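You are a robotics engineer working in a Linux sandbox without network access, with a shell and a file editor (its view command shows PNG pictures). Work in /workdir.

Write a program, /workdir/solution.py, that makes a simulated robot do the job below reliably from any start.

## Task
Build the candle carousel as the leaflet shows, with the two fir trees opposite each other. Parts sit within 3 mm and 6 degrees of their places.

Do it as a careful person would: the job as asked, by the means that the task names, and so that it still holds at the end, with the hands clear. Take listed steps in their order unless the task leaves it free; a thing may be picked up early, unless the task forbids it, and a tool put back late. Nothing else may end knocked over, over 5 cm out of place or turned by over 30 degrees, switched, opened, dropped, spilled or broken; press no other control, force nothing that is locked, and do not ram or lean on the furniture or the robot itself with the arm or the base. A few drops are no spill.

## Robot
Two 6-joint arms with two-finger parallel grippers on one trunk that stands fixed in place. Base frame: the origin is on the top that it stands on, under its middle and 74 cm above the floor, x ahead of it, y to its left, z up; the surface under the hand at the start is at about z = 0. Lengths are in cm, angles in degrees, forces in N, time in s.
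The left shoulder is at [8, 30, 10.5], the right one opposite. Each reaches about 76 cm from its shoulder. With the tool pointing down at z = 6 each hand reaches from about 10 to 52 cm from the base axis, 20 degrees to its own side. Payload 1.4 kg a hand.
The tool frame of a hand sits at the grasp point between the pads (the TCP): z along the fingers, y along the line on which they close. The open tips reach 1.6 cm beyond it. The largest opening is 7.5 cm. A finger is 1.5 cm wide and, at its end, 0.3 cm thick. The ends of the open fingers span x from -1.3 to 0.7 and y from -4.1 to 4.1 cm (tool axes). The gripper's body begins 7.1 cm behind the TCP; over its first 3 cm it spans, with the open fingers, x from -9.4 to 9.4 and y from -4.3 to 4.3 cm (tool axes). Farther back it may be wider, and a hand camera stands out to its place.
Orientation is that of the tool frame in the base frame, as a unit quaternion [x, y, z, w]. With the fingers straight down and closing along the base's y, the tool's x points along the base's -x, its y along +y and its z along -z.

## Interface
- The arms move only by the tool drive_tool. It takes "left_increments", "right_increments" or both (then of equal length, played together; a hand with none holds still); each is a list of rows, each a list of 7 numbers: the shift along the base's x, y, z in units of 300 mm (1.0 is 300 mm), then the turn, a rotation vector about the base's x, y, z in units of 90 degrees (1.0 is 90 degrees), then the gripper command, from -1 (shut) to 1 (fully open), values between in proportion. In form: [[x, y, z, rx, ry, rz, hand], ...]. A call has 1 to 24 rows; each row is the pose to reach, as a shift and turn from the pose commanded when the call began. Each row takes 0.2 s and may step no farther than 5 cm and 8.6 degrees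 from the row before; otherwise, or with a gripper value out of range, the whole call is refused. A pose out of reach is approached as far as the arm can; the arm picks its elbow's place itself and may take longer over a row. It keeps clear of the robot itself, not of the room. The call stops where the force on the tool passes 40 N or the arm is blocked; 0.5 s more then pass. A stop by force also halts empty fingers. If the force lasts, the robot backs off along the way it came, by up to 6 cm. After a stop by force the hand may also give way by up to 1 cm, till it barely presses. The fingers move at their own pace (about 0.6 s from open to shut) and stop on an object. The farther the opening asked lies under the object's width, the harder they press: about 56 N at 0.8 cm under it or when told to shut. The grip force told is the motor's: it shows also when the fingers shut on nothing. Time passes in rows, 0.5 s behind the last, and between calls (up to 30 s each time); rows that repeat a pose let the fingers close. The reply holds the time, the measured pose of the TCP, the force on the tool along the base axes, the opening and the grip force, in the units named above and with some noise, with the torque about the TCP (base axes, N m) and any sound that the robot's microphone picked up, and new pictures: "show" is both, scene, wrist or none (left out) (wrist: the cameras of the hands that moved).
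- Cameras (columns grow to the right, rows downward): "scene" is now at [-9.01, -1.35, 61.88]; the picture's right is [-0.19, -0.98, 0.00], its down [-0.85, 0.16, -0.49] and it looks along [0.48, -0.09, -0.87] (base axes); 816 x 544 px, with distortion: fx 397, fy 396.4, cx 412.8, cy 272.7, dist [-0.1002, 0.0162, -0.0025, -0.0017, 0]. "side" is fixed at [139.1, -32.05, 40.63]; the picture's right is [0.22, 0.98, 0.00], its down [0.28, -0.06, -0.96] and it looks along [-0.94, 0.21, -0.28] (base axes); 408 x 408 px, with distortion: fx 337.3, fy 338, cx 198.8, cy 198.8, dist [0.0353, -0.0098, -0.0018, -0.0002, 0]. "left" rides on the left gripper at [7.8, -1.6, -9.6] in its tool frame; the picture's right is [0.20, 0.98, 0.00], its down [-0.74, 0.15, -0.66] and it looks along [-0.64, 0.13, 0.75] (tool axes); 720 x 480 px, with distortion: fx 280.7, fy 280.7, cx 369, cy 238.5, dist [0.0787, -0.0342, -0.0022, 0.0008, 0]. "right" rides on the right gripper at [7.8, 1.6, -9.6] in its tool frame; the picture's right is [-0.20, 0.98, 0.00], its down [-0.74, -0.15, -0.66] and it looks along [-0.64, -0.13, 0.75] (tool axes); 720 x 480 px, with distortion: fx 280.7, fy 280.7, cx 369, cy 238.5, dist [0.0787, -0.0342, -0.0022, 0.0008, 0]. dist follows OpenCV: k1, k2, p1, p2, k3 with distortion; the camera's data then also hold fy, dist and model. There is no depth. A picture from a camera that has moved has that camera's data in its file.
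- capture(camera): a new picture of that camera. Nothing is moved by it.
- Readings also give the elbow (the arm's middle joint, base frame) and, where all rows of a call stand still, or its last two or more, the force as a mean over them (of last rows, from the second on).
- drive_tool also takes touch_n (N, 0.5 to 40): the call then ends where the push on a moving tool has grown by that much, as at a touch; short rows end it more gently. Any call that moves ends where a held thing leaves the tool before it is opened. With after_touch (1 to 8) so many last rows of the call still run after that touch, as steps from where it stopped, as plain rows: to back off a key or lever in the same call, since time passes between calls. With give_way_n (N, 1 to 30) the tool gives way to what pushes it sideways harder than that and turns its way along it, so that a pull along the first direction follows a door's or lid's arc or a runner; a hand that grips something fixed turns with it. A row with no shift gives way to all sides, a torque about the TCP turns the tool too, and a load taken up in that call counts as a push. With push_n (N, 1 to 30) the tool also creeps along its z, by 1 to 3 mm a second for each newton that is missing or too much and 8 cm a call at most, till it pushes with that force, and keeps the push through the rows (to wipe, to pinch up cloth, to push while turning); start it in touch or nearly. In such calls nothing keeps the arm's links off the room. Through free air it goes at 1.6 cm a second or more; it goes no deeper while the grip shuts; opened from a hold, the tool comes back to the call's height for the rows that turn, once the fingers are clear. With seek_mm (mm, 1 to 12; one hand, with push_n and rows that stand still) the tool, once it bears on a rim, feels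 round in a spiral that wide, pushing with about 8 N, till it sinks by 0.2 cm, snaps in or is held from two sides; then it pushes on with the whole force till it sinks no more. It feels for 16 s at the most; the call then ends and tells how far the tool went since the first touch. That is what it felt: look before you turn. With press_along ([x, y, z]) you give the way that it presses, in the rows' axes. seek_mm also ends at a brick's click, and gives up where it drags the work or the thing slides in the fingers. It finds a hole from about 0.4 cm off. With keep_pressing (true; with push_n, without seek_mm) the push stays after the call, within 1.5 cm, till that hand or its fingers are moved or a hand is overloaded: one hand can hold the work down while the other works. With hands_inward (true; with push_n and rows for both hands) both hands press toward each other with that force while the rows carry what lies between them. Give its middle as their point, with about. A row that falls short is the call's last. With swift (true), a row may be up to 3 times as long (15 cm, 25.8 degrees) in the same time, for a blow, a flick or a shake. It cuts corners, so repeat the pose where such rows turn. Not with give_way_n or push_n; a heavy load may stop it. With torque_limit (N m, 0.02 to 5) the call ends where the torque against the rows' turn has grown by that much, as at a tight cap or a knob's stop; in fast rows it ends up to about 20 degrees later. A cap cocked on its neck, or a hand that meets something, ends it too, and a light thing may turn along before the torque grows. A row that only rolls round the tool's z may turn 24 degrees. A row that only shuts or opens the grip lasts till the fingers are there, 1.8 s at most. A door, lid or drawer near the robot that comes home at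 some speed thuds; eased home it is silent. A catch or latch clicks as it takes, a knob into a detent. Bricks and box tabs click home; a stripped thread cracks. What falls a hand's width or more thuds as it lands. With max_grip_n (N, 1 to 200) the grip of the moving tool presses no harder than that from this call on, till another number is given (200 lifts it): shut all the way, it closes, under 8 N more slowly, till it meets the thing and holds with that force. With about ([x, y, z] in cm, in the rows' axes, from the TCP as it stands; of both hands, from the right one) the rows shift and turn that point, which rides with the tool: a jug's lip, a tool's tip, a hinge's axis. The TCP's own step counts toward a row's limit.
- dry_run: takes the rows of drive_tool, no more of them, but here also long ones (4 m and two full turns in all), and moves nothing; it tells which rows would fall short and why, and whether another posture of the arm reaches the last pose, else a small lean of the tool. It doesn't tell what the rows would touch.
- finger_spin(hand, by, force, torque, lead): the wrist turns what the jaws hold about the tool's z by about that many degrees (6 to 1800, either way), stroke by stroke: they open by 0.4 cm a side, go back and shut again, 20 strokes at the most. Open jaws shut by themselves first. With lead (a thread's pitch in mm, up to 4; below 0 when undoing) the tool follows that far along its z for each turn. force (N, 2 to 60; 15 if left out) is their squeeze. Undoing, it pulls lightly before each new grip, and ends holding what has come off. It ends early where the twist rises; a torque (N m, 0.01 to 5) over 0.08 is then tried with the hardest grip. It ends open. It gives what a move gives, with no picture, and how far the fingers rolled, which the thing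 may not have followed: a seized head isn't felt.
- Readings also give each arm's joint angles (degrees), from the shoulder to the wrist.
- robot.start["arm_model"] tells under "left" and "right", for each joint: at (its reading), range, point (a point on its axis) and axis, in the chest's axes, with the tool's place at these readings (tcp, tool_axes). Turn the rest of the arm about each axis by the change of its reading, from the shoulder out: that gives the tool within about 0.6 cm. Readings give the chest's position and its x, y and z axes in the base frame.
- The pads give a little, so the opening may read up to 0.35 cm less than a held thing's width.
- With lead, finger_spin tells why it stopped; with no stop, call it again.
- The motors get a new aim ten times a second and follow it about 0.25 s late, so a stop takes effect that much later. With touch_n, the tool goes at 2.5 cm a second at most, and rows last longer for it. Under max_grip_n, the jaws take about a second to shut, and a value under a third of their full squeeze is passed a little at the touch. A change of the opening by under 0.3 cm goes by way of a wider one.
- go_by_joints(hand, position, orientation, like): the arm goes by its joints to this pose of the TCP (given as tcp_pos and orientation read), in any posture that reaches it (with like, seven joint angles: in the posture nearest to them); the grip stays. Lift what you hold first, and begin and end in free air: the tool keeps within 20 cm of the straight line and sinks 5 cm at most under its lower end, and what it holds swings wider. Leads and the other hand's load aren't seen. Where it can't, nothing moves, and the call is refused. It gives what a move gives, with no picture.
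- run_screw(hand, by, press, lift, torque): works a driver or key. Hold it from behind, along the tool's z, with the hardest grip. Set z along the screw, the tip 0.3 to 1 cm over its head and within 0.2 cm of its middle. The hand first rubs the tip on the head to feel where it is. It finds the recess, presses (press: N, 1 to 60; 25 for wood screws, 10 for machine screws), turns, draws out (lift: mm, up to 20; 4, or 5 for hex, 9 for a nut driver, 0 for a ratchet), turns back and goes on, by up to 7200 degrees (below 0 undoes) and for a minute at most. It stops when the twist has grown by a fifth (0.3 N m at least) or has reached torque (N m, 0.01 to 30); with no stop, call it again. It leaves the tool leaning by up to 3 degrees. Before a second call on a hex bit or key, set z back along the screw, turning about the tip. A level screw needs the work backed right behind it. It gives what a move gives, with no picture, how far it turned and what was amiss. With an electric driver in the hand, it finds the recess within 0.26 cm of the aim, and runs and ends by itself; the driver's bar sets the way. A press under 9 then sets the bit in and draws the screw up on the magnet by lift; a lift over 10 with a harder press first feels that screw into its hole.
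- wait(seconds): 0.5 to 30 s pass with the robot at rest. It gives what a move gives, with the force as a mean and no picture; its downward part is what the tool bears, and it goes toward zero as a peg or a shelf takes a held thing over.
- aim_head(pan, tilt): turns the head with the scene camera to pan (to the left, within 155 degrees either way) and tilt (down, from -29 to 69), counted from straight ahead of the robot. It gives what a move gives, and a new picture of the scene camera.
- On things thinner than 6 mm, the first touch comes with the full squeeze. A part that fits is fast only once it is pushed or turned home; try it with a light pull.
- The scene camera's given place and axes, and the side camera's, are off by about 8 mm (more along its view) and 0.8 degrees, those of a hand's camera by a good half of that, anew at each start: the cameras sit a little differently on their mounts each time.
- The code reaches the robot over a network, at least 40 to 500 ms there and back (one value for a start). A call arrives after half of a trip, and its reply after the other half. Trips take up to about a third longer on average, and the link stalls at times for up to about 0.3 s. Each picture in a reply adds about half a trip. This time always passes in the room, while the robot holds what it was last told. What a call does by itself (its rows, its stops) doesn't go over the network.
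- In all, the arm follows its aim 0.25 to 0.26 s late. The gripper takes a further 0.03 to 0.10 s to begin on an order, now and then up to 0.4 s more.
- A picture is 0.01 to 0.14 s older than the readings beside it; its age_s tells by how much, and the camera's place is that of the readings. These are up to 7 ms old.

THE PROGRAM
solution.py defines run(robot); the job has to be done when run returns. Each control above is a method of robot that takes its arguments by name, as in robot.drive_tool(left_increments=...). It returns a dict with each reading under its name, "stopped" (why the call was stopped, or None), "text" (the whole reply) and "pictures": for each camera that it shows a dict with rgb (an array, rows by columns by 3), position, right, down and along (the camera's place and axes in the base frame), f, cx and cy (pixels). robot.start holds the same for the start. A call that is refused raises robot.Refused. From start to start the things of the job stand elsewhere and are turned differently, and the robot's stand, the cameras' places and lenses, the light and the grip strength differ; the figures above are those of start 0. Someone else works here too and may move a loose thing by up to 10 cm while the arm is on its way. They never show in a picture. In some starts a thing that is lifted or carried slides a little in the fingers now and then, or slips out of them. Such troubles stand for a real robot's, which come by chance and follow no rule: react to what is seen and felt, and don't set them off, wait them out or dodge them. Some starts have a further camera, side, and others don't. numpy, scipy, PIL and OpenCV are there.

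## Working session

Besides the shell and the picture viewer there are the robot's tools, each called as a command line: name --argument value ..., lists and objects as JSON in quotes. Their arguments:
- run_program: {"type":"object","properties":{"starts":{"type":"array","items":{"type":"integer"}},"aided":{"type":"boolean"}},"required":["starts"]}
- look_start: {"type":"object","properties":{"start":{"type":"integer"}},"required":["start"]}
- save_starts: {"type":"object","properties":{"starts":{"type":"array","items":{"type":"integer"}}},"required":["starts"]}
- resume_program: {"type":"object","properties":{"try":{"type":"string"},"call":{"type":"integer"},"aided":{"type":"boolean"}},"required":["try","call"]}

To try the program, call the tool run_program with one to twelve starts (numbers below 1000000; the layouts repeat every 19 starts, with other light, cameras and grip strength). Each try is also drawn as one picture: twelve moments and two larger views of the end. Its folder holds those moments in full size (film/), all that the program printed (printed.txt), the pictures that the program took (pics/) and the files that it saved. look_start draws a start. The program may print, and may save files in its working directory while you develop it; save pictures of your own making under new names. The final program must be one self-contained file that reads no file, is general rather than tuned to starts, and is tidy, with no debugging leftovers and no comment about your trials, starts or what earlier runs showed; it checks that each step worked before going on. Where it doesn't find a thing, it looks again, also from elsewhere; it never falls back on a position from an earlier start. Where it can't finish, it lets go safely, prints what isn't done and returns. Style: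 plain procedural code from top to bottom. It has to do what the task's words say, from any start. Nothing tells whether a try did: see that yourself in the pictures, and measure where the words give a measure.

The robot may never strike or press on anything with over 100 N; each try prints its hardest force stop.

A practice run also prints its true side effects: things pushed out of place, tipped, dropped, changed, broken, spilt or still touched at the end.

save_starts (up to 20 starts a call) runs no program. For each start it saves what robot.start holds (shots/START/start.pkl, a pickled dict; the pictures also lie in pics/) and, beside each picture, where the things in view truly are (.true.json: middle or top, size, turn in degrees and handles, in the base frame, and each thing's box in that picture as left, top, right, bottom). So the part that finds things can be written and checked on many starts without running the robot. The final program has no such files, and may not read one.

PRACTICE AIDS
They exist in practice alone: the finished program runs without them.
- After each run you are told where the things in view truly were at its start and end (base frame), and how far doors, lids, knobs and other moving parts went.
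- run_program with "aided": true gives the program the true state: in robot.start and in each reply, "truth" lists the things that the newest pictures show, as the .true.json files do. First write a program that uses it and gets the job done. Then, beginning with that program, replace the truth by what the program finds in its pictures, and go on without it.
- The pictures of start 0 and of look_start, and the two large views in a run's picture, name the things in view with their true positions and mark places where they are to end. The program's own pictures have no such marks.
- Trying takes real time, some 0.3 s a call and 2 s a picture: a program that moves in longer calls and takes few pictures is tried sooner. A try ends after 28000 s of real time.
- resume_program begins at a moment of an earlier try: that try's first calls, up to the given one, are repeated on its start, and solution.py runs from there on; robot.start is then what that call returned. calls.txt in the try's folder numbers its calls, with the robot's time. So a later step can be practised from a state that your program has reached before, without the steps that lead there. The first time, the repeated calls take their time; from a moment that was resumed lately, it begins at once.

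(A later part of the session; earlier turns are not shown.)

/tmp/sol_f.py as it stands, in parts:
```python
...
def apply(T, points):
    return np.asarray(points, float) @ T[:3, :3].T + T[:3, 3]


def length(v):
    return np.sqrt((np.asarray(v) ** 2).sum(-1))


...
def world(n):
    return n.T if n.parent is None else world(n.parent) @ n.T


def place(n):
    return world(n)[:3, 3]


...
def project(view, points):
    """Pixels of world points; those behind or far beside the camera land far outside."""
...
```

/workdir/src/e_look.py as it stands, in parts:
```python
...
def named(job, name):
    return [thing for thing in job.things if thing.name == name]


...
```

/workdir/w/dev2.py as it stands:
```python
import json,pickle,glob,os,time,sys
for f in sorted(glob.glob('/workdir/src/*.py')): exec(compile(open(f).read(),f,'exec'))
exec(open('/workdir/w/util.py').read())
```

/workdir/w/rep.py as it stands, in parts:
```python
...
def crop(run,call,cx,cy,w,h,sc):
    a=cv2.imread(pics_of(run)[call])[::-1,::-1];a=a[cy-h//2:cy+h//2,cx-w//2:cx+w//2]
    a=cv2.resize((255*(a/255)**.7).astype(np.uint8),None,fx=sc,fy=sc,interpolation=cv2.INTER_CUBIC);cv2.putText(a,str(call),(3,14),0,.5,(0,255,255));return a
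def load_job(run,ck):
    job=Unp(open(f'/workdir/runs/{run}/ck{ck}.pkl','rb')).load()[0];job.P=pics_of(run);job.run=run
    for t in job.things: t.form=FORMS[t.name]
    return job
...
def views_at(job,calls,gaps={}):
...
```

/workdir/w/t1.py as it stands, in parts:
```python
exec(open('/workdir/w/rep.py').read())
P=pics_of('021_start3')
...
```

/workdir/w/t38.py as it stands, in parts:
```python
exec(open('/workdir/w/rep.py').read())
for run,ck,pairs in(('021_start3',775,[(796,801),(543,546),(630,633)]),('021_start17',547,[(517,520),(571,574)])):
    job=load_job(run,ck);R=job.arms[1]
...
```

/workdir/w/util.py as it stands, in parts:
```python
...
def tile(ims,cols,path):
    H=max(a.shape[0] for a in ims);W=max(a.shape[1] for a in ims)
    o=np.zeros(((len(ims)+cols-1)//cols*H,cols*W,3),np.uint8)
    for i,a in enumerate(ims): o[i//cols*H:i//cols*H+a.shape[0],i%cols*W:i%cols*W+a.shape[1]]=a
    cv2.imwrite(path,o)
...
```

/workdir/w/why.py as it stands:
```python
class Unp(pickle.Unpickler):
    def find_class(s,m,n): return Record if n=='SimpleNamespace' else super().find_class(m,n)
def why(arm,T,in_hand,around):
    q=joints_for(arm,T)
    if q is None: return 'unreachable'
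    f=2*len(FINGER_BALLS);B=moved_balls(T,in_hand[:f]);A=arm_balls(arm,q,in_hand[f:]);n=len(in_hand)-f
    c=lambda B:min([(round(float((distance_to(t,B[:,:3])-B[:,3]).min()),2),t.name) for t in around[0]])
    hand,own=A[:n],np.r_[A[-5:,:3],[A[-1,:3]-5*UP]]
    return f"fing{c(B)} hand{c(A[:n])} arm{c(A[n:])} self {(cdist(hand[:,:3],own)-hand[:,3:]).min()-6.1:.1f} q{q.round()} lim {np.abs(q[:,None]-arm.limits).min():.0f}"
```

View /workdir/w/a.png

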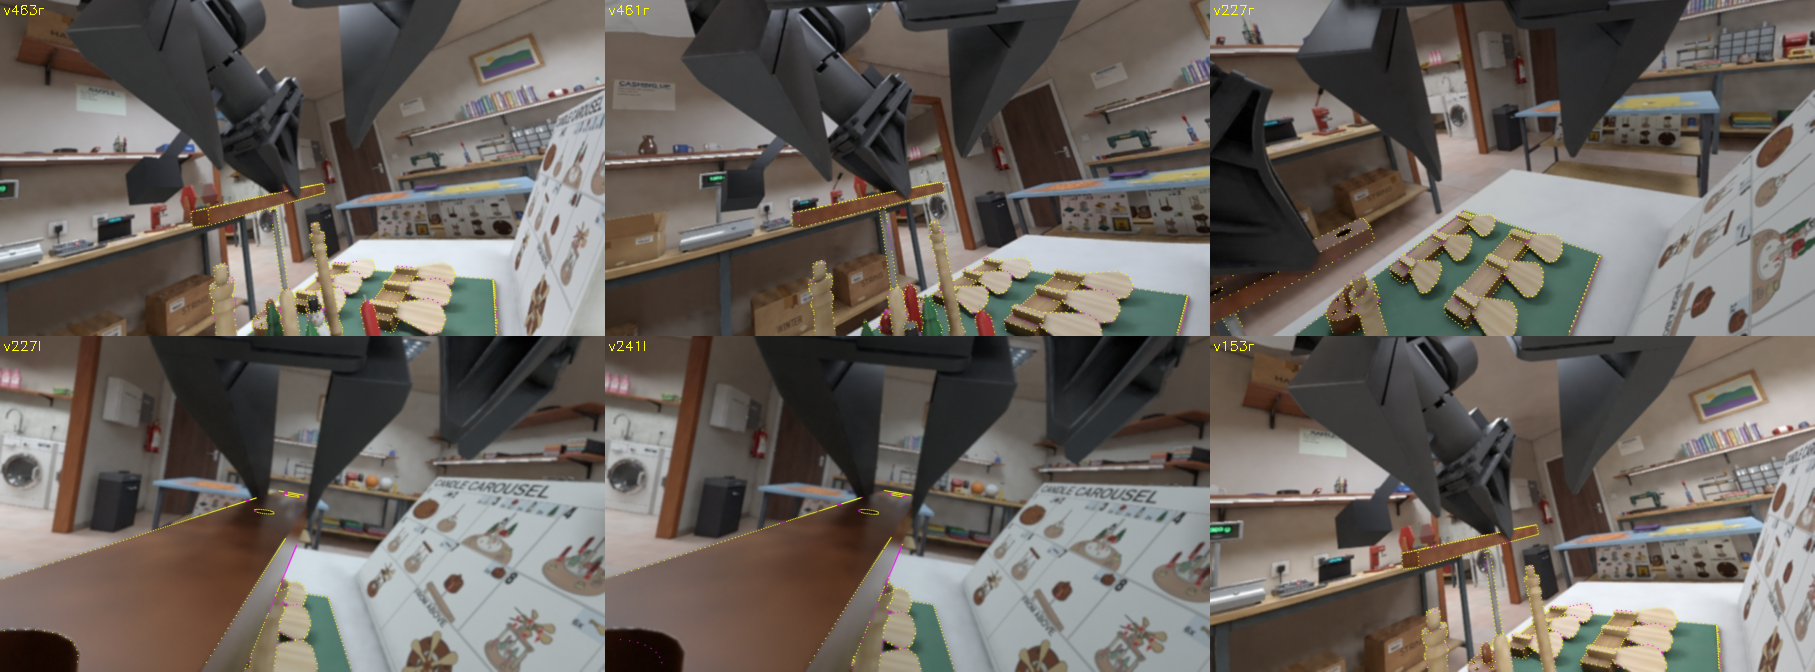

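```bash
cd /workdir; ls runs/022_*/v*s.jpg | tr '\n' ' '; grep -h "check" runs/022_*/log.txt | sed 's/np.float64//g' | awk '{print}' | grep "(0\.[012]" | cut -c1-100; sed -n '/^def measure/,/^def likely/p' src/c_vision.py | head -150
```

```text
runs/022_start14/v009s.jpg runs/022_start18/v1012s.jpg runs/022_start18/v1026s.jpg runs/022_start18/v140s.jpg runs/022_start18/v670s.jpg runs/022_start18/v765s.jpg runs/022_start18/v970s.jpg runs/022_start18/v985s.jpg runs/022_start18/v998s.jpg runs/022_start5/v090s.jpg runs/022_start5/v210s.jpg [9] check [((0.15), 11, 'vane'), ((0.6), 32, 'vane')]
[140] check [((0.15), 11, 'candle'), ((0.61), 202, 'base')]
[670] check [((0.29), 342, 'base'), ((0.52), 22, 'candle')]
[765] check [((0.22), 328, 'base'), ((0.62), 18, 'candle')]
[970] check [((0.29), 345, 'base'), ((0.6), 46, 'vane')]
[985] check [((0.29), 362, 'base'), ((0.56), 48, 'vane')]
[998] check [((0.29), 354, 'base'), ((0.55), 48, 'vane')]
[1012] check [((0.29), 354, 'base'), ((0.55), 29, 'tree')]
[1026] check [((0.29), 354, 'base'), ((0.55), 29, 'tree')]
[90] check [((0.02), 12, 'base'), ((0.54), 31, 'hub')]
[210] check [((0.12), 14, 'candle'), ((0.6), 14, 'hub')]
def measure(views, targets, things):
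    """The targets' edges, each with how well it is found where it is expected."""
    all_edges = [expected_edges(view, targets, things) for view in views]
    for edges in all_edges:
        score_edges(edges, 4)
        edges.found = match_edges(edges, np.zeros(len(edges.pixels)), 1.3)[1]
    return all_edges


def support(all_edges, *things):
    """The share of the things' expected edges that were found, and how many were expected."""
    found = expected = 0.0
    for edges in all_edges:
        mine = np.array([target in things for target in edges.targets])[edges.owner]
        found, expected = found + edges.found[mine].sum(), expected + edges.weight[mine].sum()
    return found / max(expected, 1e-9), expected


# ---------------------------------------------------------------- finding shapes by their colours

def weigh_colours(view, known):
    """For every material and pixel: how much more it looks like that than like mat or table. Pixels
    that show the robot or a known thing say nothing."""
    fits = COLOUR_FIT[:, colour_code(view.rgb)]
    view.evidence = (1 + fits - fits[WHITE]) / 2 - fits[FELT]
    view.evidence[WHITE] += fits[WHITE] / 2
    view.evidence[FELT] = 1.5 * fits[FELT] - 0.5
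    view.grid = np.mgrid[:fits.shape[1]:2, :fits.shape[2]:2]
    view.rays = rays_of(view, view.grid[::-1].reshape(2, -1).T)
    blank_out(view, known + view.hiders, view.balls)


def weigh_print(view, known):
    """The same for a printed sheet: ink is what is darker than white paper all round it."""
    weigh_colours(view, known)
    shown = view.evidence[FELT] != 0
    paper = cv2.morphologyEx(view.rgb, cv2.MORPH_CLOSE, np.ones((25, 25)))
    white, ink = COLOUR_FIT[WHITE, colour_code(paper)], np.clip(3 - 3 * view.rgb[..., 2] / (paper[..., 2] + 1), 0, 1)
    view.evidence[INK], view.evidence[WHITE], view.evidence[FELT] = 4 * white * ink * shown, (white * (1 - ink) - 1) * shown, 0


def blank_out(view, things, balls=np.zeros((0, 4))):
    eye = place(view.camera)
    covered = np.isfinite(cast(things, eye, view.rays)[0]) | behind_balls(balls, eye, view.rays, np.full(len(view.rays), 999))
    covered = cv2.resize(covered.reshape(view.grid.shape[1:]).astype(np.uint8), view.rgb.shape[1::-1], interpolation=cv2.INTER_NEAREST)
    view.evidence[:, cv2.dilate(covered, np.ones((2, 2))) > 0] = 0


def template(sought, direction):
    """Points of a group as seen along a direction, and of the mat just beside it: points and their materials."""
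    if direction not in sought.templates:
        along, radius = unit(np.array(direction, float)), sought.size / 2 + 0.6
        across, steps = unit(np.cross(along, [0.01, 0.02, 1])), np.linspace(-radius, radius, 81)
        eye = sought.middle - 60 * along
        rays = unit(60 * along + steps[:, None, None] * across + steps[:, None] * np.cross(across, along)).reshape(-1, 3)
        far, stuff = cast(sought.things, eye, rays)[:2]
        aside = cv2.distanceTransform(np.isinf(far).reshape(81, 81).astype(np.uint8), cv2.DIST_L2, 3).ravel() * radius / 40
        stuff[(aside > 0.3) & (aside < 0.6)] = FELT
        weight = (stuff > 0) / np.sqrt(np.bincount(stuff)[stuff])
        picked = np.searchsorted(np.cumsum(weight) / weight.sum(), (np.arange(160) * 0.618034) % 1)
        sought.templates[direction] = (eye + rays * np.minimum(far, 60 + 1e3 * np.isfinite(far))[:, None])[picked], stuff[picked]
    return sought.templates[direction]


def likeness(views, sought, poses, count=160):
    """How much the views look like the group in each of the poses, from -1 to 1."""
    total = np.zeros(len(poses))
    for view in views:
        centres = poses[:, :3, :3] @ sought.middle + poses[:, :3, 3]
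        sights = np.einsum("ni,nij->nj", unit(centres - place(view.camera)), poses[:, :3, :3])
        keys = np.rint(3 * sights).astype(int)
        codes = keys @ [100, 10, 1]
        for code in np.unique(codes):
            alike = np.flatnonzero(codes == code)
            points, stuff = (part[:count] for part in template(sought, tuple(keys[alike[0]])))
            pixels = project(view, points @ poses[alike, :3, :3].transpose(0, 2, 1) + poses[alike, None, :3, 3])
            seen = in_picture(view, pixels, 0)
            u, v = np.rint(pixels * seen[..., None]).astype(int).transpose(2, 0, 1)
            total[alike] += (view.evidence[stuff, v, u] * seen).mean(1)
    return total / len(views)


def likely_poses(views, sought, places, turns, count, stance=np.eye(4)):
```

```bash
cd /workdir; w/lg 022_start14 260 440 | grep -v "look_at_seat\|check\|take_hold" | cut -c1-150 | sed 's/follow tip_in/ft/'
```

```text
[260] SLID [36.21 -1.75 .7] 131.0 [34.01 -3.78 .7] <[34.6 -3.8 2.8] 131 t0 [.7 4.8]> <[34.5 -3.9 21.1] 162 t0 [18.6 23.5]>
[260] PLAN vane [47.6 -17.7] right pitch 48 turn 0 at 1.6 put 42 room .71 seat [32.3 -5.3]
[263] look_at vane[.06 -.07 0.]2.1 s0.65/82
[265] look_at vane[-.23 -.13 0.].2 s0.52/164
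[271] shut right 1.11 42.2
[273] look_at_load vane[-.11 -.02 -.02]1.0 s0.58/187
[273] lifted b0.06 z1.93 a0.8
[278] look_at_load hub[-.02 -.04 .03].2 s0.68/228 vane[-.03 .03 -.01].4 s0.57/309
[281] corner [.96 -1.44 .11] hub [-.06 -.03] 41.4 t .1 [-.1 -.1] 21.1] 162 t0 [18.6 23.5]>
[282] ft [.12 .06 0. .14 0. -.09] [-.3 1.1 -.5]
[284] corner [.32 -.31 .16] hub [-.07 -.1] 41.3 t .1 [-.1 -.1] 21.1] 162 t0 [18.6 23.5]>
[288] corner [1.01 -1.4 .37] hub [-.05 -.04] 41.5 t .2 [-.1 -.1] 21.1] 162 t0 [18.6 23.5]>
[289] ft [-.04 .08 .02 .09 -.12 .05] [-5.1 -2.0 -6.6]
[291] corner [.38 -.55 .19] hub [-.07 -.11] 41.4 t .3 [-.1 -.1] 21.1] 162 t0 [18.6 23.5]>
[292] ft [-.11 -.1 .03 -.04 .19 -.13] [-3.2 -.9 -2.6]
[293] press b0.35 z0.34 a0.2 > -.31 > b0.02 z-.08 a0.3 [1.1 1.9 2.4]
[295] look_at hub[-.03 .02 .02]2.2 s0.67/201 vane[.01 -.01 -.03].1 s0.64/295
[300] sits hub[-0. .02 .01].4 s0.67/252 vane[.06 .03 .13]5.7 s0.65/307
[300] SITS vane b0.08 z0.07 a3.9 t 571.5 real 1104
[305] turn_carrier turnt[.01 -.01 -.01].9 s0.63/58 hub[-.02 -.01 -.03].8 s0.61/298
[307] shut right 1.49 13.6
[312] look_at turnt[0. -.01 -0.].4 s0.62/55 hub[-.03 -.02 -0.]1.5 s0.62/306
[312] TURNED hub 50 51 <[34.6 -4.0 21.1] 172 t2 [18.4 23.7]> <[34.7 -4.1 21.1] -139 t3 [18.4 23.7]>
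[312] PLAN vane [52.1 -23.] right pitch 44 turn 0 at 1.6 put 42 room .6 seat [32.5 -5.5]
[315] look_at vane[.1 -.16 0.]2.2 s0.66/78
[317] look_at vane[-.09 -.19 0.].4 s0.54/164
[323] shut right 1.07 42.5
[325] look_at_load vane[-.29 0. -.04]1.6 s0.58/190
[325] lifted b0.44 z1.87 a1.9
[330] look_at_load hub[0. -.02 .02].4 s0.65/216 vane[-.02 -.02 -0.].3 s0.60/308
[333] corner [.89 -1.3 .31] hub [.1 -.26] 102.2 t 2.8 [.1 -.3] 1.1] -139 t3 [18.4 23.7]>
[334] ft [.04 .05 -.08 .13 .21 -.19] [-2.0 .7 .4]
[336] corner [.41 -.46 .04] hub [.09 -.26] 102.2 t 2.6 [.1 -.3] 1.1] -139 t3 [18.4 23.7]>
[337] ft [.17 .05 .55 .48 -1.02 -.03] [5.1 1.2 5.8]
[338] press b0.71 z0.91 a1.1 > .26 > b0.07 z0.81 a1.1 [.9 .2 1.9]
[339] press b0.07 z0.81 a1.1 > .26 w > b0.24 z0.80 a1.2 [-.2 -1.0 -.3]
[341] look_at hub[-.03 .04 .03]5.3 s0.63/219 vane[-.02 .01 .01].2 s0.60/274
[345] corner [.59 -.89 .37] hub [.09 -.26] 105.4 t 2.7 [0. -.3] 1.1] -136 t3 [18.4 23.7]>
[346] ft [-.07 -.02 .04 .07 .09 .03] [-.4 .4 -.9]
[348] corner [.54 -.51 .2] hub [.08 -.27] 105.5 t 2.8 [0. -.3] 1.1] -136 t3 [18.4 23.7]>
[349] ft [.1 .1 .54 .6 -.97 -.01] [4.5 1.7 5.6]
[350] press b0.71 z0.89 a1.1 > .24 > b0.23 z0.81 a1.4 [-2.3 .4 -1.7]
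[351] press b0.23 z0.81 a1.4 > .24 w > b0.33 z0.85 a1.5 [3.7 2.7 4.8]
[353] look_at hub[-.02 .03 .04]4.8 s0.62/218 vane[-.01 .01 .01].1 s0.59/271
[358] corner [.58 -.75 .41] hub [.09 -.27] 109.1 t 3.1 [0. -.3] 1.1] -132 t3 [18.4 23.7]>
[359] ft [-0. -.04 -.01 -.01 -.21 -.14] [-6.2 -1.4 -6.3]
[361] corner [.38 -.31 .24] hub [.05 -.25] 108.8 t 3.0 [0. -.3] 1.1] -132 t3 [18.4 23.7]>
[362] ft [.07 .12 .54 .81 -.81 .13] [1.8 .1 3.1]
[363] press b0.71 z0.89 a1.2 > .24 > b0.14 z0.84 a1.2 [3.1 2.7 3.9]
[364] press b0.14 z0.84 a1.2 > .24 w > b0.39 z0.85 a1.6 [4.2 .5 5.2]
[366] look_at hub[-.03 .02 .01]5.2 s0.61/214 vane[-.01 .01 .02].2 s0.60/266
[370] corner [.34 -1.17 .41] hub [.11 -.22] 111.4 t 2.7 [.1 -.3] 1.1] -129 t3 [18.4 23.7]>
[371] ft [.04 .1 -.03 -.16 .03 .09] [-1.2 .2 -2.7]
[373] corner [.47 -.64 .12] hub [.08 -.23] 111.5 t 2.8 [.1 -.3] 1.1] -129 t3 [18.4 23.7]>
[374] ft [-.06 .17 .5 .79 -1.07 .24] [3.3 -.2 4.0]
[375] press b0.71 z0.85 a1.4 > .2 > b0.12 z0.81 a1.4 [-1.0 .0 -1.9]
[376] press b0.12 z0.81 a1.4 > .2 w > b0.27 z0.83 a1.5 [1.4 -.3 2.0]
[378] look_at hub[-.03 .02 .01]5.7 s0.61/214 vane[-.01 0. .01].1 s0.59/260
[383] corner [.52 -1. .3] hub [.11 -.22] 113.0 t 2.9 [.1 -.3] 1.1] -128 t3 [18.4 23.7]>
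[384] ft [-.02 .01 .01 .32 .3 -0.] [-3.3 .3 -3.3]
[386] corner [.45 -.45 .21] hub [.08 -.2] 112.9 t 2.8 [.1 -.3] 1.1] -128 t3 [18.4 23.7]>
[387] ft [.01 .2 .55 .45 -.78 .2] [3.1 .4 4.3]
[388] press b0.75 z0.89 a0.9 > .24 > b0.18 z0.83 a1.4 [1.2 .8 2.6]
[389] press b0.18 z0.83 a1.4 > .24 w > b0.29 z0.83 a1.2 [4.4 .5 4.0]
[391] look_at hub[-.01 -0. .01]5.7 s0.61/216 vane[-.01 .01 .01].1 s0.60/258
[396] corner [.33 -.83 .55] hub [.15 -.21] 114.2 t 2.8 [.1 -.2] 1.1] -127 t3 [18.4 23.7]>
[397] ft [-.11 .01 -.02 -.08 .13 -.11] [-3.5 -.7 -2.8]
[399] corner [.34 -.33 .15] hub [.1 -.19] 114.1 t 2.8 [.1 -.2] 1.1] -127 t3 [18.4 23.7]>
[400] ft [.25 .15 .67 .71 -1.22 -.11] [4.2 .5 4.4]
[401] press b0.85 z1.02 a1.4 > .37 > b0.24 z0.95 a1.3 [3.5 2.6 5.2]
[402] press b0.24 z0.95 a1.3 > .37 w > b0.40 z0.97 a1.4 [3.0 -.1 2.3]
[404] look_at hub[-.04 .01 .01]6.2 s0.63/214 vane[-.01 0. -.01].2 s0.59/280
[409] corner [.41 -1.29 .5] hub [.14 -.19] 113.8 t 2.8 [.1 -.2] 1.1] -127 t3 [18.4 23.7]>
[410] ft [.01 -.07 .11 .14 .04 -0.] [-.9 .1 -1.8]
[412] corner [.66 -.69 .32] hub [.12 -.19] 113.7 t 2.9 [.1 -.2] 1.1] -127 t3 [18.4 23.7]>
[413] ft [-.14 .23 .67 1.02 -1.2 .71] [2.3 .0 3.2]
[414] press b0.78 z1.03 a1.7 > .38 > b0.37 z0.98 a1.7 [.4 1.1 2.3]
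[415] press b0.37 z0.98 a1.7 > .38 w > b0.36 z0.99 a1.7 [3.1 .1 5.2]
[417] look_at hub[-.04 .01 .02]4.6 s0.62/205 vane[.03 -0. -.09].7 s0.57/274
[421] corner [.61 -1.27 .25] hub [.82 -.02] 116.9 t 3.3 [.8 -.1] 1.0] -124 t3 [18.4 23.7]>
[422] ft [-.08 .03 -.01 -.06 .16 -.04] [-4.1 -.9 -3.6]
[424] corner [.41 -.46 .12] hub [.78 0.] 116.9 t 3.2 [.8 -.1] 1.0] -124 t3 [18.4 23.7]>
[425] ft [-.13 .14 .55 .49 -.67 .34] [1.3 .1 2.4]
[426] press b0.65 z0.88 a0.9 > .23 > b0.24 z0.91 a1.7 [3.3 1.1 3.6]
[427] press b0.24 z0.91 a1.7 > .23 w > b0.22 z0.79 a1.4 [2.1 .0 3.5]
[429] look_at hub[-.02 -.01 .01]1.8 s0.64/222 vane[.01 0. -.01].1 s0.63/262
[433] corner [.67 -1.39 .35] hub [.96 .14] 126.6 t 3.3 [.9 .1] 1.0] -114 t4 [18.4 23.7]>
[434] ft [-.02 -.01 -.02 -.11 -.03 .1] [2.3 2.2 .3]
[436] corner [.45 -.56 .09] hub [.94 .13] 126.6 t 3.3 [.9 .1] 1.0] -114 t4 [18.4 23.7]>
[436] TROUBLE out of the right arm's reach
```

```bash
cd /workdir; w/lg 022_start18 1010 1230 | grep -v "look_at_seat\|check\|take_hold\|look_at_load\|look_at vane" | cut -c1-110 | sed 's/follow tip_in/ft/; s/\] \[[^]]*\]$/]/' | awk '/corner/{print $1,$2,$3,$4,$5,$6,$7,$8,$9,$10,$11;next} {print}' | grep -v "ft \[-\?\.[01][0-9]* -\?\.[01][0-9]* -\?\.[01]" | head -75; export OMP_NUM_THREADS=1; python3 - <<'E'
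import cv2,numpy as np
ims=[]
for c in (336,341,348,353):
    for s in 'lr':
        a=cv2.imread(f'/workdir/runs/022_start14/v{c}{s}.jpg');ims.append(a[200:620,420:1060].copy());cv2.putText(ims[-1],f'{c}{s}',(3,18),0,.7,(0,255,255))
cv2.imwrite('/workdir/w/a.png',np.vstack([np.hstack(ims[0:2]),np.hstack(ims[2:4])]))
E
```

```text
[1010] SLID [37.17 -2.23 .7] 131.7 [35.26 -5.43 .7] <[34.5 -4.2 2.8] 129 t0 [.7 4.8]> <[34.5 -5.2 21.0] 100 t3
[1010] PLAN vane [48.7 -18.1] right pitch 48 turn 0 at 1.6 put 39 room .71 seat [33.4 -7.2]
[1021] shut right 1.08 41.0
[1023] lifted b0.57 z2.12 a3.1
[1032] corner [1. -1.29 .27] hub [-.02 -.73] -20.1 t 3.5
[1035] corner [.43 -.43 .08] hub [-.01 -.87] -19.6 t 3.6
[1036] ft [-.05 .23 .46 .52 -.71 .71]
[1037] press b0.74 z0.80 a1.1 > .15 > b0.26 z0.67 a1.3 [-1.9 -1.4 -1.6]
[1038] press b0.26 z0.67 a1.3 > .15 w > b0.31 z0.67 a1.4 [.0 .1 .1]
[1040] look_at hub[.02 .05 -.04]3.6 s0.66/216 vane[.01 -0. -.01].1 s0.64/292
[1045] corner [.9 -1.13 .22] hub [.32 -.87] -12.1 t 3.5
[1048] corner [.35 -.46 .02] hub [.28 -.93] -12.1 t 3.5
[1049] ft [-.16 .06 .53 .8 -.47 .81]
[1050] press b0.58 z0.88 a1.2 > .23 > b0.09 z0.81 a1.2 [.4 1.2 2.0]
[1051] press b0.09 z0.81 a1.2 > .23 w > b0.15 z0.72 a1.2 [1.4 -.8 1.1]
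[1053] look_at hub[.04 .04 -.01]2.4 s0.65/213 vane[.03 .01 -.02].2 s0.64/286
[1058] corner [.84 -1.02 .32] hub [.29 -.94] .0 t 3.4
[1061] corner [.32 -.35 .17] hub [.3 -.94] -.1 t 3.5
[1064] corner [.8 -1.18 .56] hub [.3 -.94] -.2 t 3.4
[1067] corner [.37 -.25 -.02] hub [.29 -.93] -.1 t 3.2
[1071] corner [.83 -1.2 .4] hub [.31 -.95] -.3 t 3.4
[1074] corner [.26 -.42 .12] hub [.3 -.94] .3 t 3.2
[1075] ft [.03 .16 .53 .73 -.36 .11]
[1076] press b0.72 z0.88 a0.8 > .23 > b0.20 z0.79 a1.0 [5.0 2.2 6.3]
[1077] press b0.20 z0.79 a1.0 > .23 w > b0.33 z0.75 a1.0 [1.3 -1.2 1.7]
[1079] look_at hub[.05 .06 -.03]4.7 s0.64/210 vane[-.01 -0. -.06].6 s0.62/281
[1081] look_at hub[0. -.01 -.01]1.4 s0.64/210 vane[-.01 -0. -.01].1 s0.62/284
[1086] corner [.64 -1.35 .34] hub [.4 -.8] 6.0 t 3.1
[1089] corner [.45 -.55 .04] hub [.4 -.81] 6.1 t 3.2
[1091] press b0.49 z0.41 a0.6 > -.24 > b0.05 z-.01 a0.8 [1.4 1.7 2.3]
[1092] press b0.05 z-.01 a0.8 > -.5 > b0.17 z-.03 a1.2 [-.7 .4 2.7]
[1094] look_at hub[.02 .03 -.04]2.0 s0.65/206 vane[.02 0. -.03].2 s0.64/274
[1099] sits hub[-0. .01 -0.].6 s0.65/261 vane[-.05 .01 -.02]3.2 s0.66/296
[1099] SITS vane b0.05 z0.07 a2.9 t 1163.5 real 3179
[1099] PLAN vane [53.4 -23.3] right pitch 44 turn 0 at 1.6 put 17 room .67 seat [33.3 -6.1]
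[1110] shut right 1.09 38.1
[1112] lifted b0.44 z1.96 a2.7
[1122] corner [.93 -1.49 .06] hub [.46 -.78] 17.5 t 4.3
[1125] corner [.58 -.51 .2] hub [.48 -.71] 17.4 t 4.1
[1127] press b0.56 z0.30 a0.5 > -.35 > b0.39 z0.12 a1.2 [1.8 2.0 4.5]
[1129] look_at hub[-.02 .02 .05]2.8 s0.62/196 vane[-0. 0. -.01].2 s0.59/278
[1134] sits hub[.01 .01 -0.].3 s0.64/223 vane[-.05 .08 -0.]1.6 s0.63/294
[1134] SITS vane b0.05 z0.08 a3.0 t 1217.1 real 3320
[1137] turn_carrier turnt[0. 0. 0.].3 s0.61/68 hub[-.02 -.02 -.02].6 s0.60/224
[1141] shut right 1.46 15.7
[1146] look_at turnt[.01 0. 0.].7 s0.57/57 hub[-.02 -.02 -0.]2.3 s0.60/238
[1146] TURNED hub 66 66 <[35.0 -5.0 21.0] 151 t4 [18.3 23.8]> <[34.9 -5.0 21.0] -143 t4 [18.3 23.7]>
[1146] PLAN vane [58. -28.6] right pitch 44 turn 0 at 1.6 put 37 room .51 seat [33.7 -6.9]
[1156] shut right 1.09 39.8
[1158] lifted b0.37 z2.21 a3.0
[1168] corner [.93 -1.34 .28] hub [.44 -.74] 97.4 t 4.3
[1171] corner [.38 -.46 -.01] hub [.47 -.75] 97.4 t 4.3
[1172] ft [-.02 .03 .57 1.05 -.56 .03]
[1173] press b0.57 z0.94 a1.2 > .29 > b0.12 z0.87 a1.1 [.0 .0 .0]
[1174] press b0.12 z0.87 a1.1 > .29 w > b0.22 z0.79 a1.1 [2.2 .3 1.4]
[1176] look_at hub[0. .03 .04]3.9 s0.65/196 vane[-.02 .02 .01].2 s0.58/268
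[1180] corner [.92 -1.46 .33] hub [.68 -.76] 104.2 t 4.8
[1183] corner [.45 -.38 .08] hub [.63 -.72] 104.2 t 4.6
[1184] ft [.02 .14 .61 .79 -.55 .07]
[1185] press b0.70 z0.96 a1.0 > .31 > b0.23 z0.87 a1.0 [.1 .4 1.0]
[1186] press b0.23 z0.87 a1.0 > .31 w > b0.32 z0.80 a1.3 [.0 -.5 1.3]
[1188] look_at hub[-.02 .02 .01]6.5 s0.65/199 vane[.01 .01 0.].2 s0.57/260
[1192] corner [.72 -1.39 .36] hub [.68 -.69] 112.6 t 5.1
[1195] corner [.42 -.28 .1] hub [.67 -.67] 112.4 t 5.0
[1196] ft [-.02 .13 .6 1. -1. .46]
[1197] press b0.70 z0.96 a1.5 > .31 > b0.32 z0.93 a1.6 [.7 .6 2.1]
[1198] press b0.32 z0.93 a1.6 > .31 w > b0.44 z0.94 a1.5 [2.8 .4 2.1]
[1200] look_at hub[.01 .01 -.04]8.1 s0.64/199 vane[-.01 -.01 -.01].2 s0.60/261
[1205] corner [.6 -1.49 .46] hub [.77 -.61] 116.7 t 5.2
[1208] corner [.45 -.69 .13] hub [.74 -.58] 116.7 t 5.0
[1209] ft [-.01 .09 .48 .84 -1.14 .18]
[1210] press b0.66 z0.84 a1.4 > .19 > b0.20 z0.31 a1.0 [-3.4 -1.3 -4.1]
[1211] press b0.20 z0.31 a1.0 > -.34 > b0.25 z-.01 a1.4 [1.8 .3 3.5]
[1213] look_at hub[.03 .02 -.02]5.3 s0.64/187 vane[.01 0. -.02].1 s0.63/261
[1218] sits hub[-.01 -.01 -.01].5 s0.62/213 vane[.02 -.03 .05]2.8 s0.64/316
```

View /workdir/w/a.png

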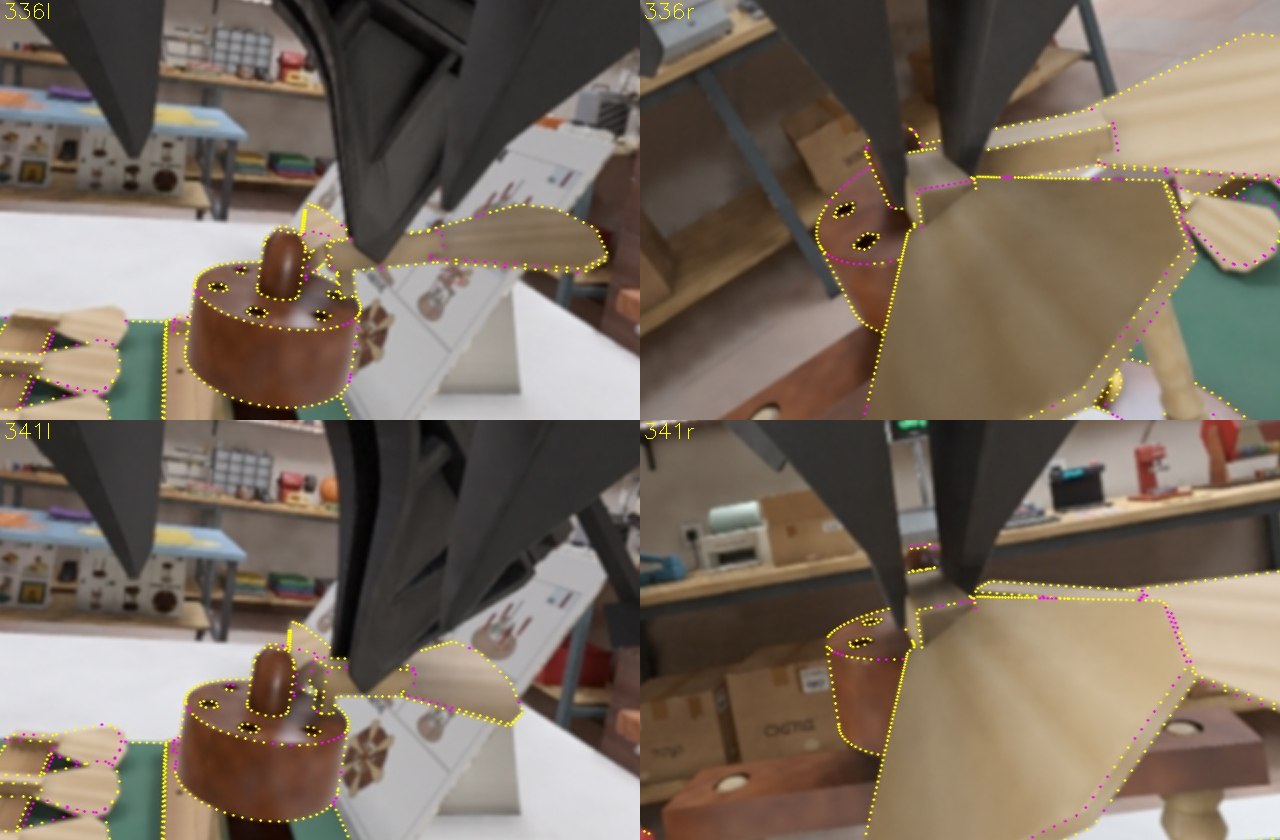

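```bash
cd /workdir; export OMP_NUM_THREADS=1; w/lg 022_start14 184 200 | grep "take_hold\|look_at hub\|shut" | cut -c1-60; cat > /tmp/t2.py <<'E'
exec(open('/workdir/w/rep.py').read())
job=load_job('022_start14',184);hub=named(job,'hub')[0];ims=[]
def zoom(job,c,pt,w,h,sc):
    V,A=views_at(job,[c]);u,v=project(V[0],np.array([pt]))[0];d=length(place(V[0].camera)-pt)
    a=crop(job.run,c,int(720-u),int(480-v),w,h,sc);cv2.putText(a,f'{d:.0f}',(3,34),0,.5,(0,255,255));return a
cs=[c for c in job.P if 186<c<196 and 'right' in job.P[c]]
for c in cs[-2:]: ims.append(zoom(job,c,apply(hub.T,(0,0,2.5)),150,90,6))
job=load_job('022_start18',491);hub=named(job,'hub')[0]
cs=[c for c in job.P if 492<c<503 and 'right' in job.P[c]]
for c in cs[-1:]: ims.append(zoom(job,c,apply(hub.T,(0,0,2.5)),150,90,6))
job=load_job('021_start17',480);hub=named(job,'hub')[0]
cs=[c for c in job.P if 481<c<490 and 'scene' not in job.P[c]]
for c in cs[-1:]: ims.append(zoom(job,c,apply(hub.T,(0,0,2.5)),150,90,6))
tile(ims,2,'/workdir/w/a.png')
E
python3 /tmp/t2.py
```

```text
[189] look_at hub[.02 0. 0.].3 s0.64/144
[191] look_at hub[.01 .01 0.].0 s0.70/240
[193] take_hold hub[.02 -.05 0.].2 s0.65/279
[194] shut right 1.43 34.1
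```

View /workdir/w/a.png

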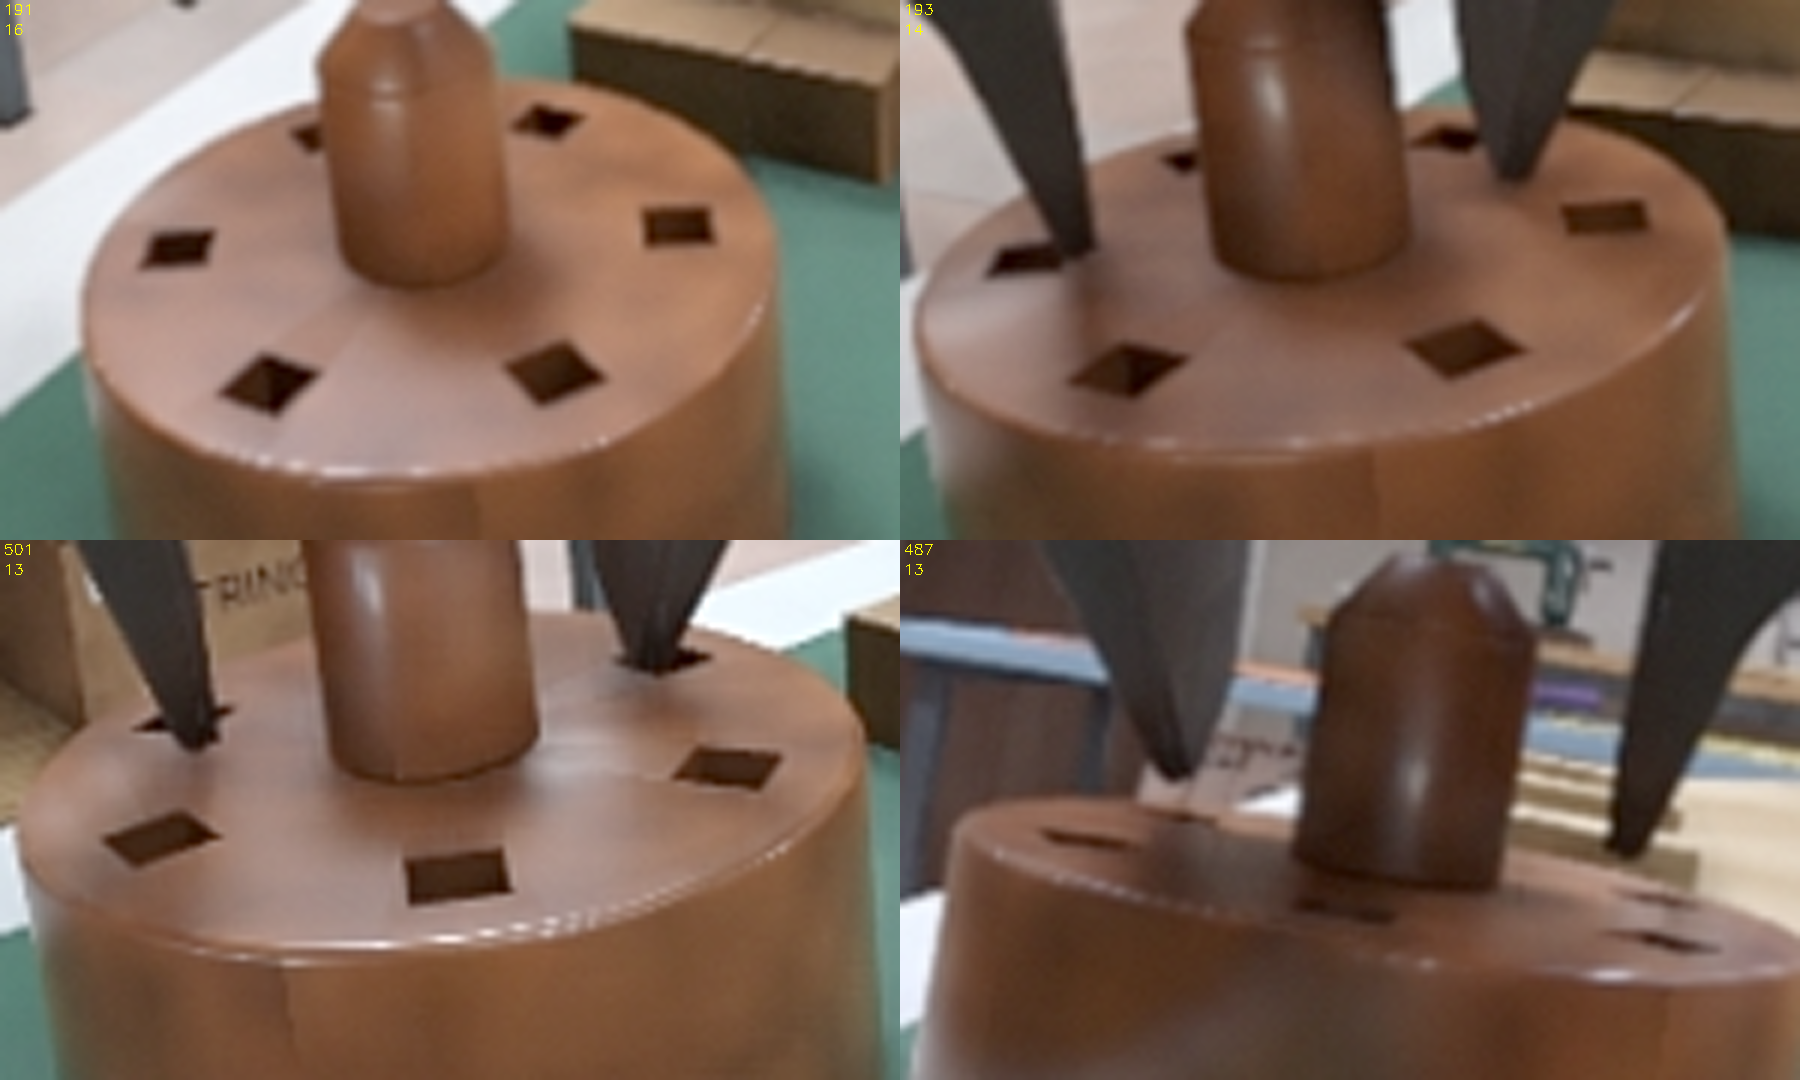

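```bash
cd /workdir; export OMP_NUM_THREADS=1; cat > /tmp/t2.py <<'E'
exec(open('/workdir/w/rep.py').read())
ims=[]
def zoom(job,c,pt,w,h,sc):
    V,A=views_at(job,[c]);u,v=project(V[0],np.array([pt]))[0];d=length(place(V[0].camera)-pt)
    a=crop(job.run,c,int(720-u),int(480-v),w,h,sc);cv2.putText(a,f'{d:.0f}',(3,34),0,.5,(0,255,255));return a
for run,ck,cs in(('022_start14',260,(277,280)),('022_start14',300,(329,332,340)),('022_start18',1010,(1027,1028,1031)),('021_start17',510,range(520,535))):
    job=load_job(run,ck);hub=named(job,'hub')[0]
    for c in cs:
        if c in job.P and 'left' in job.P[c] and len(ims)<9: ims.append(zoom(job,c,apply(world(hub),(0,0,3.4))+[-1.6,-1.4,0],66,40,9))
tile(ims,3,'/workdir/w/a.png')
E
python3 /tmp/t2.py
```

```text
(no output)
```

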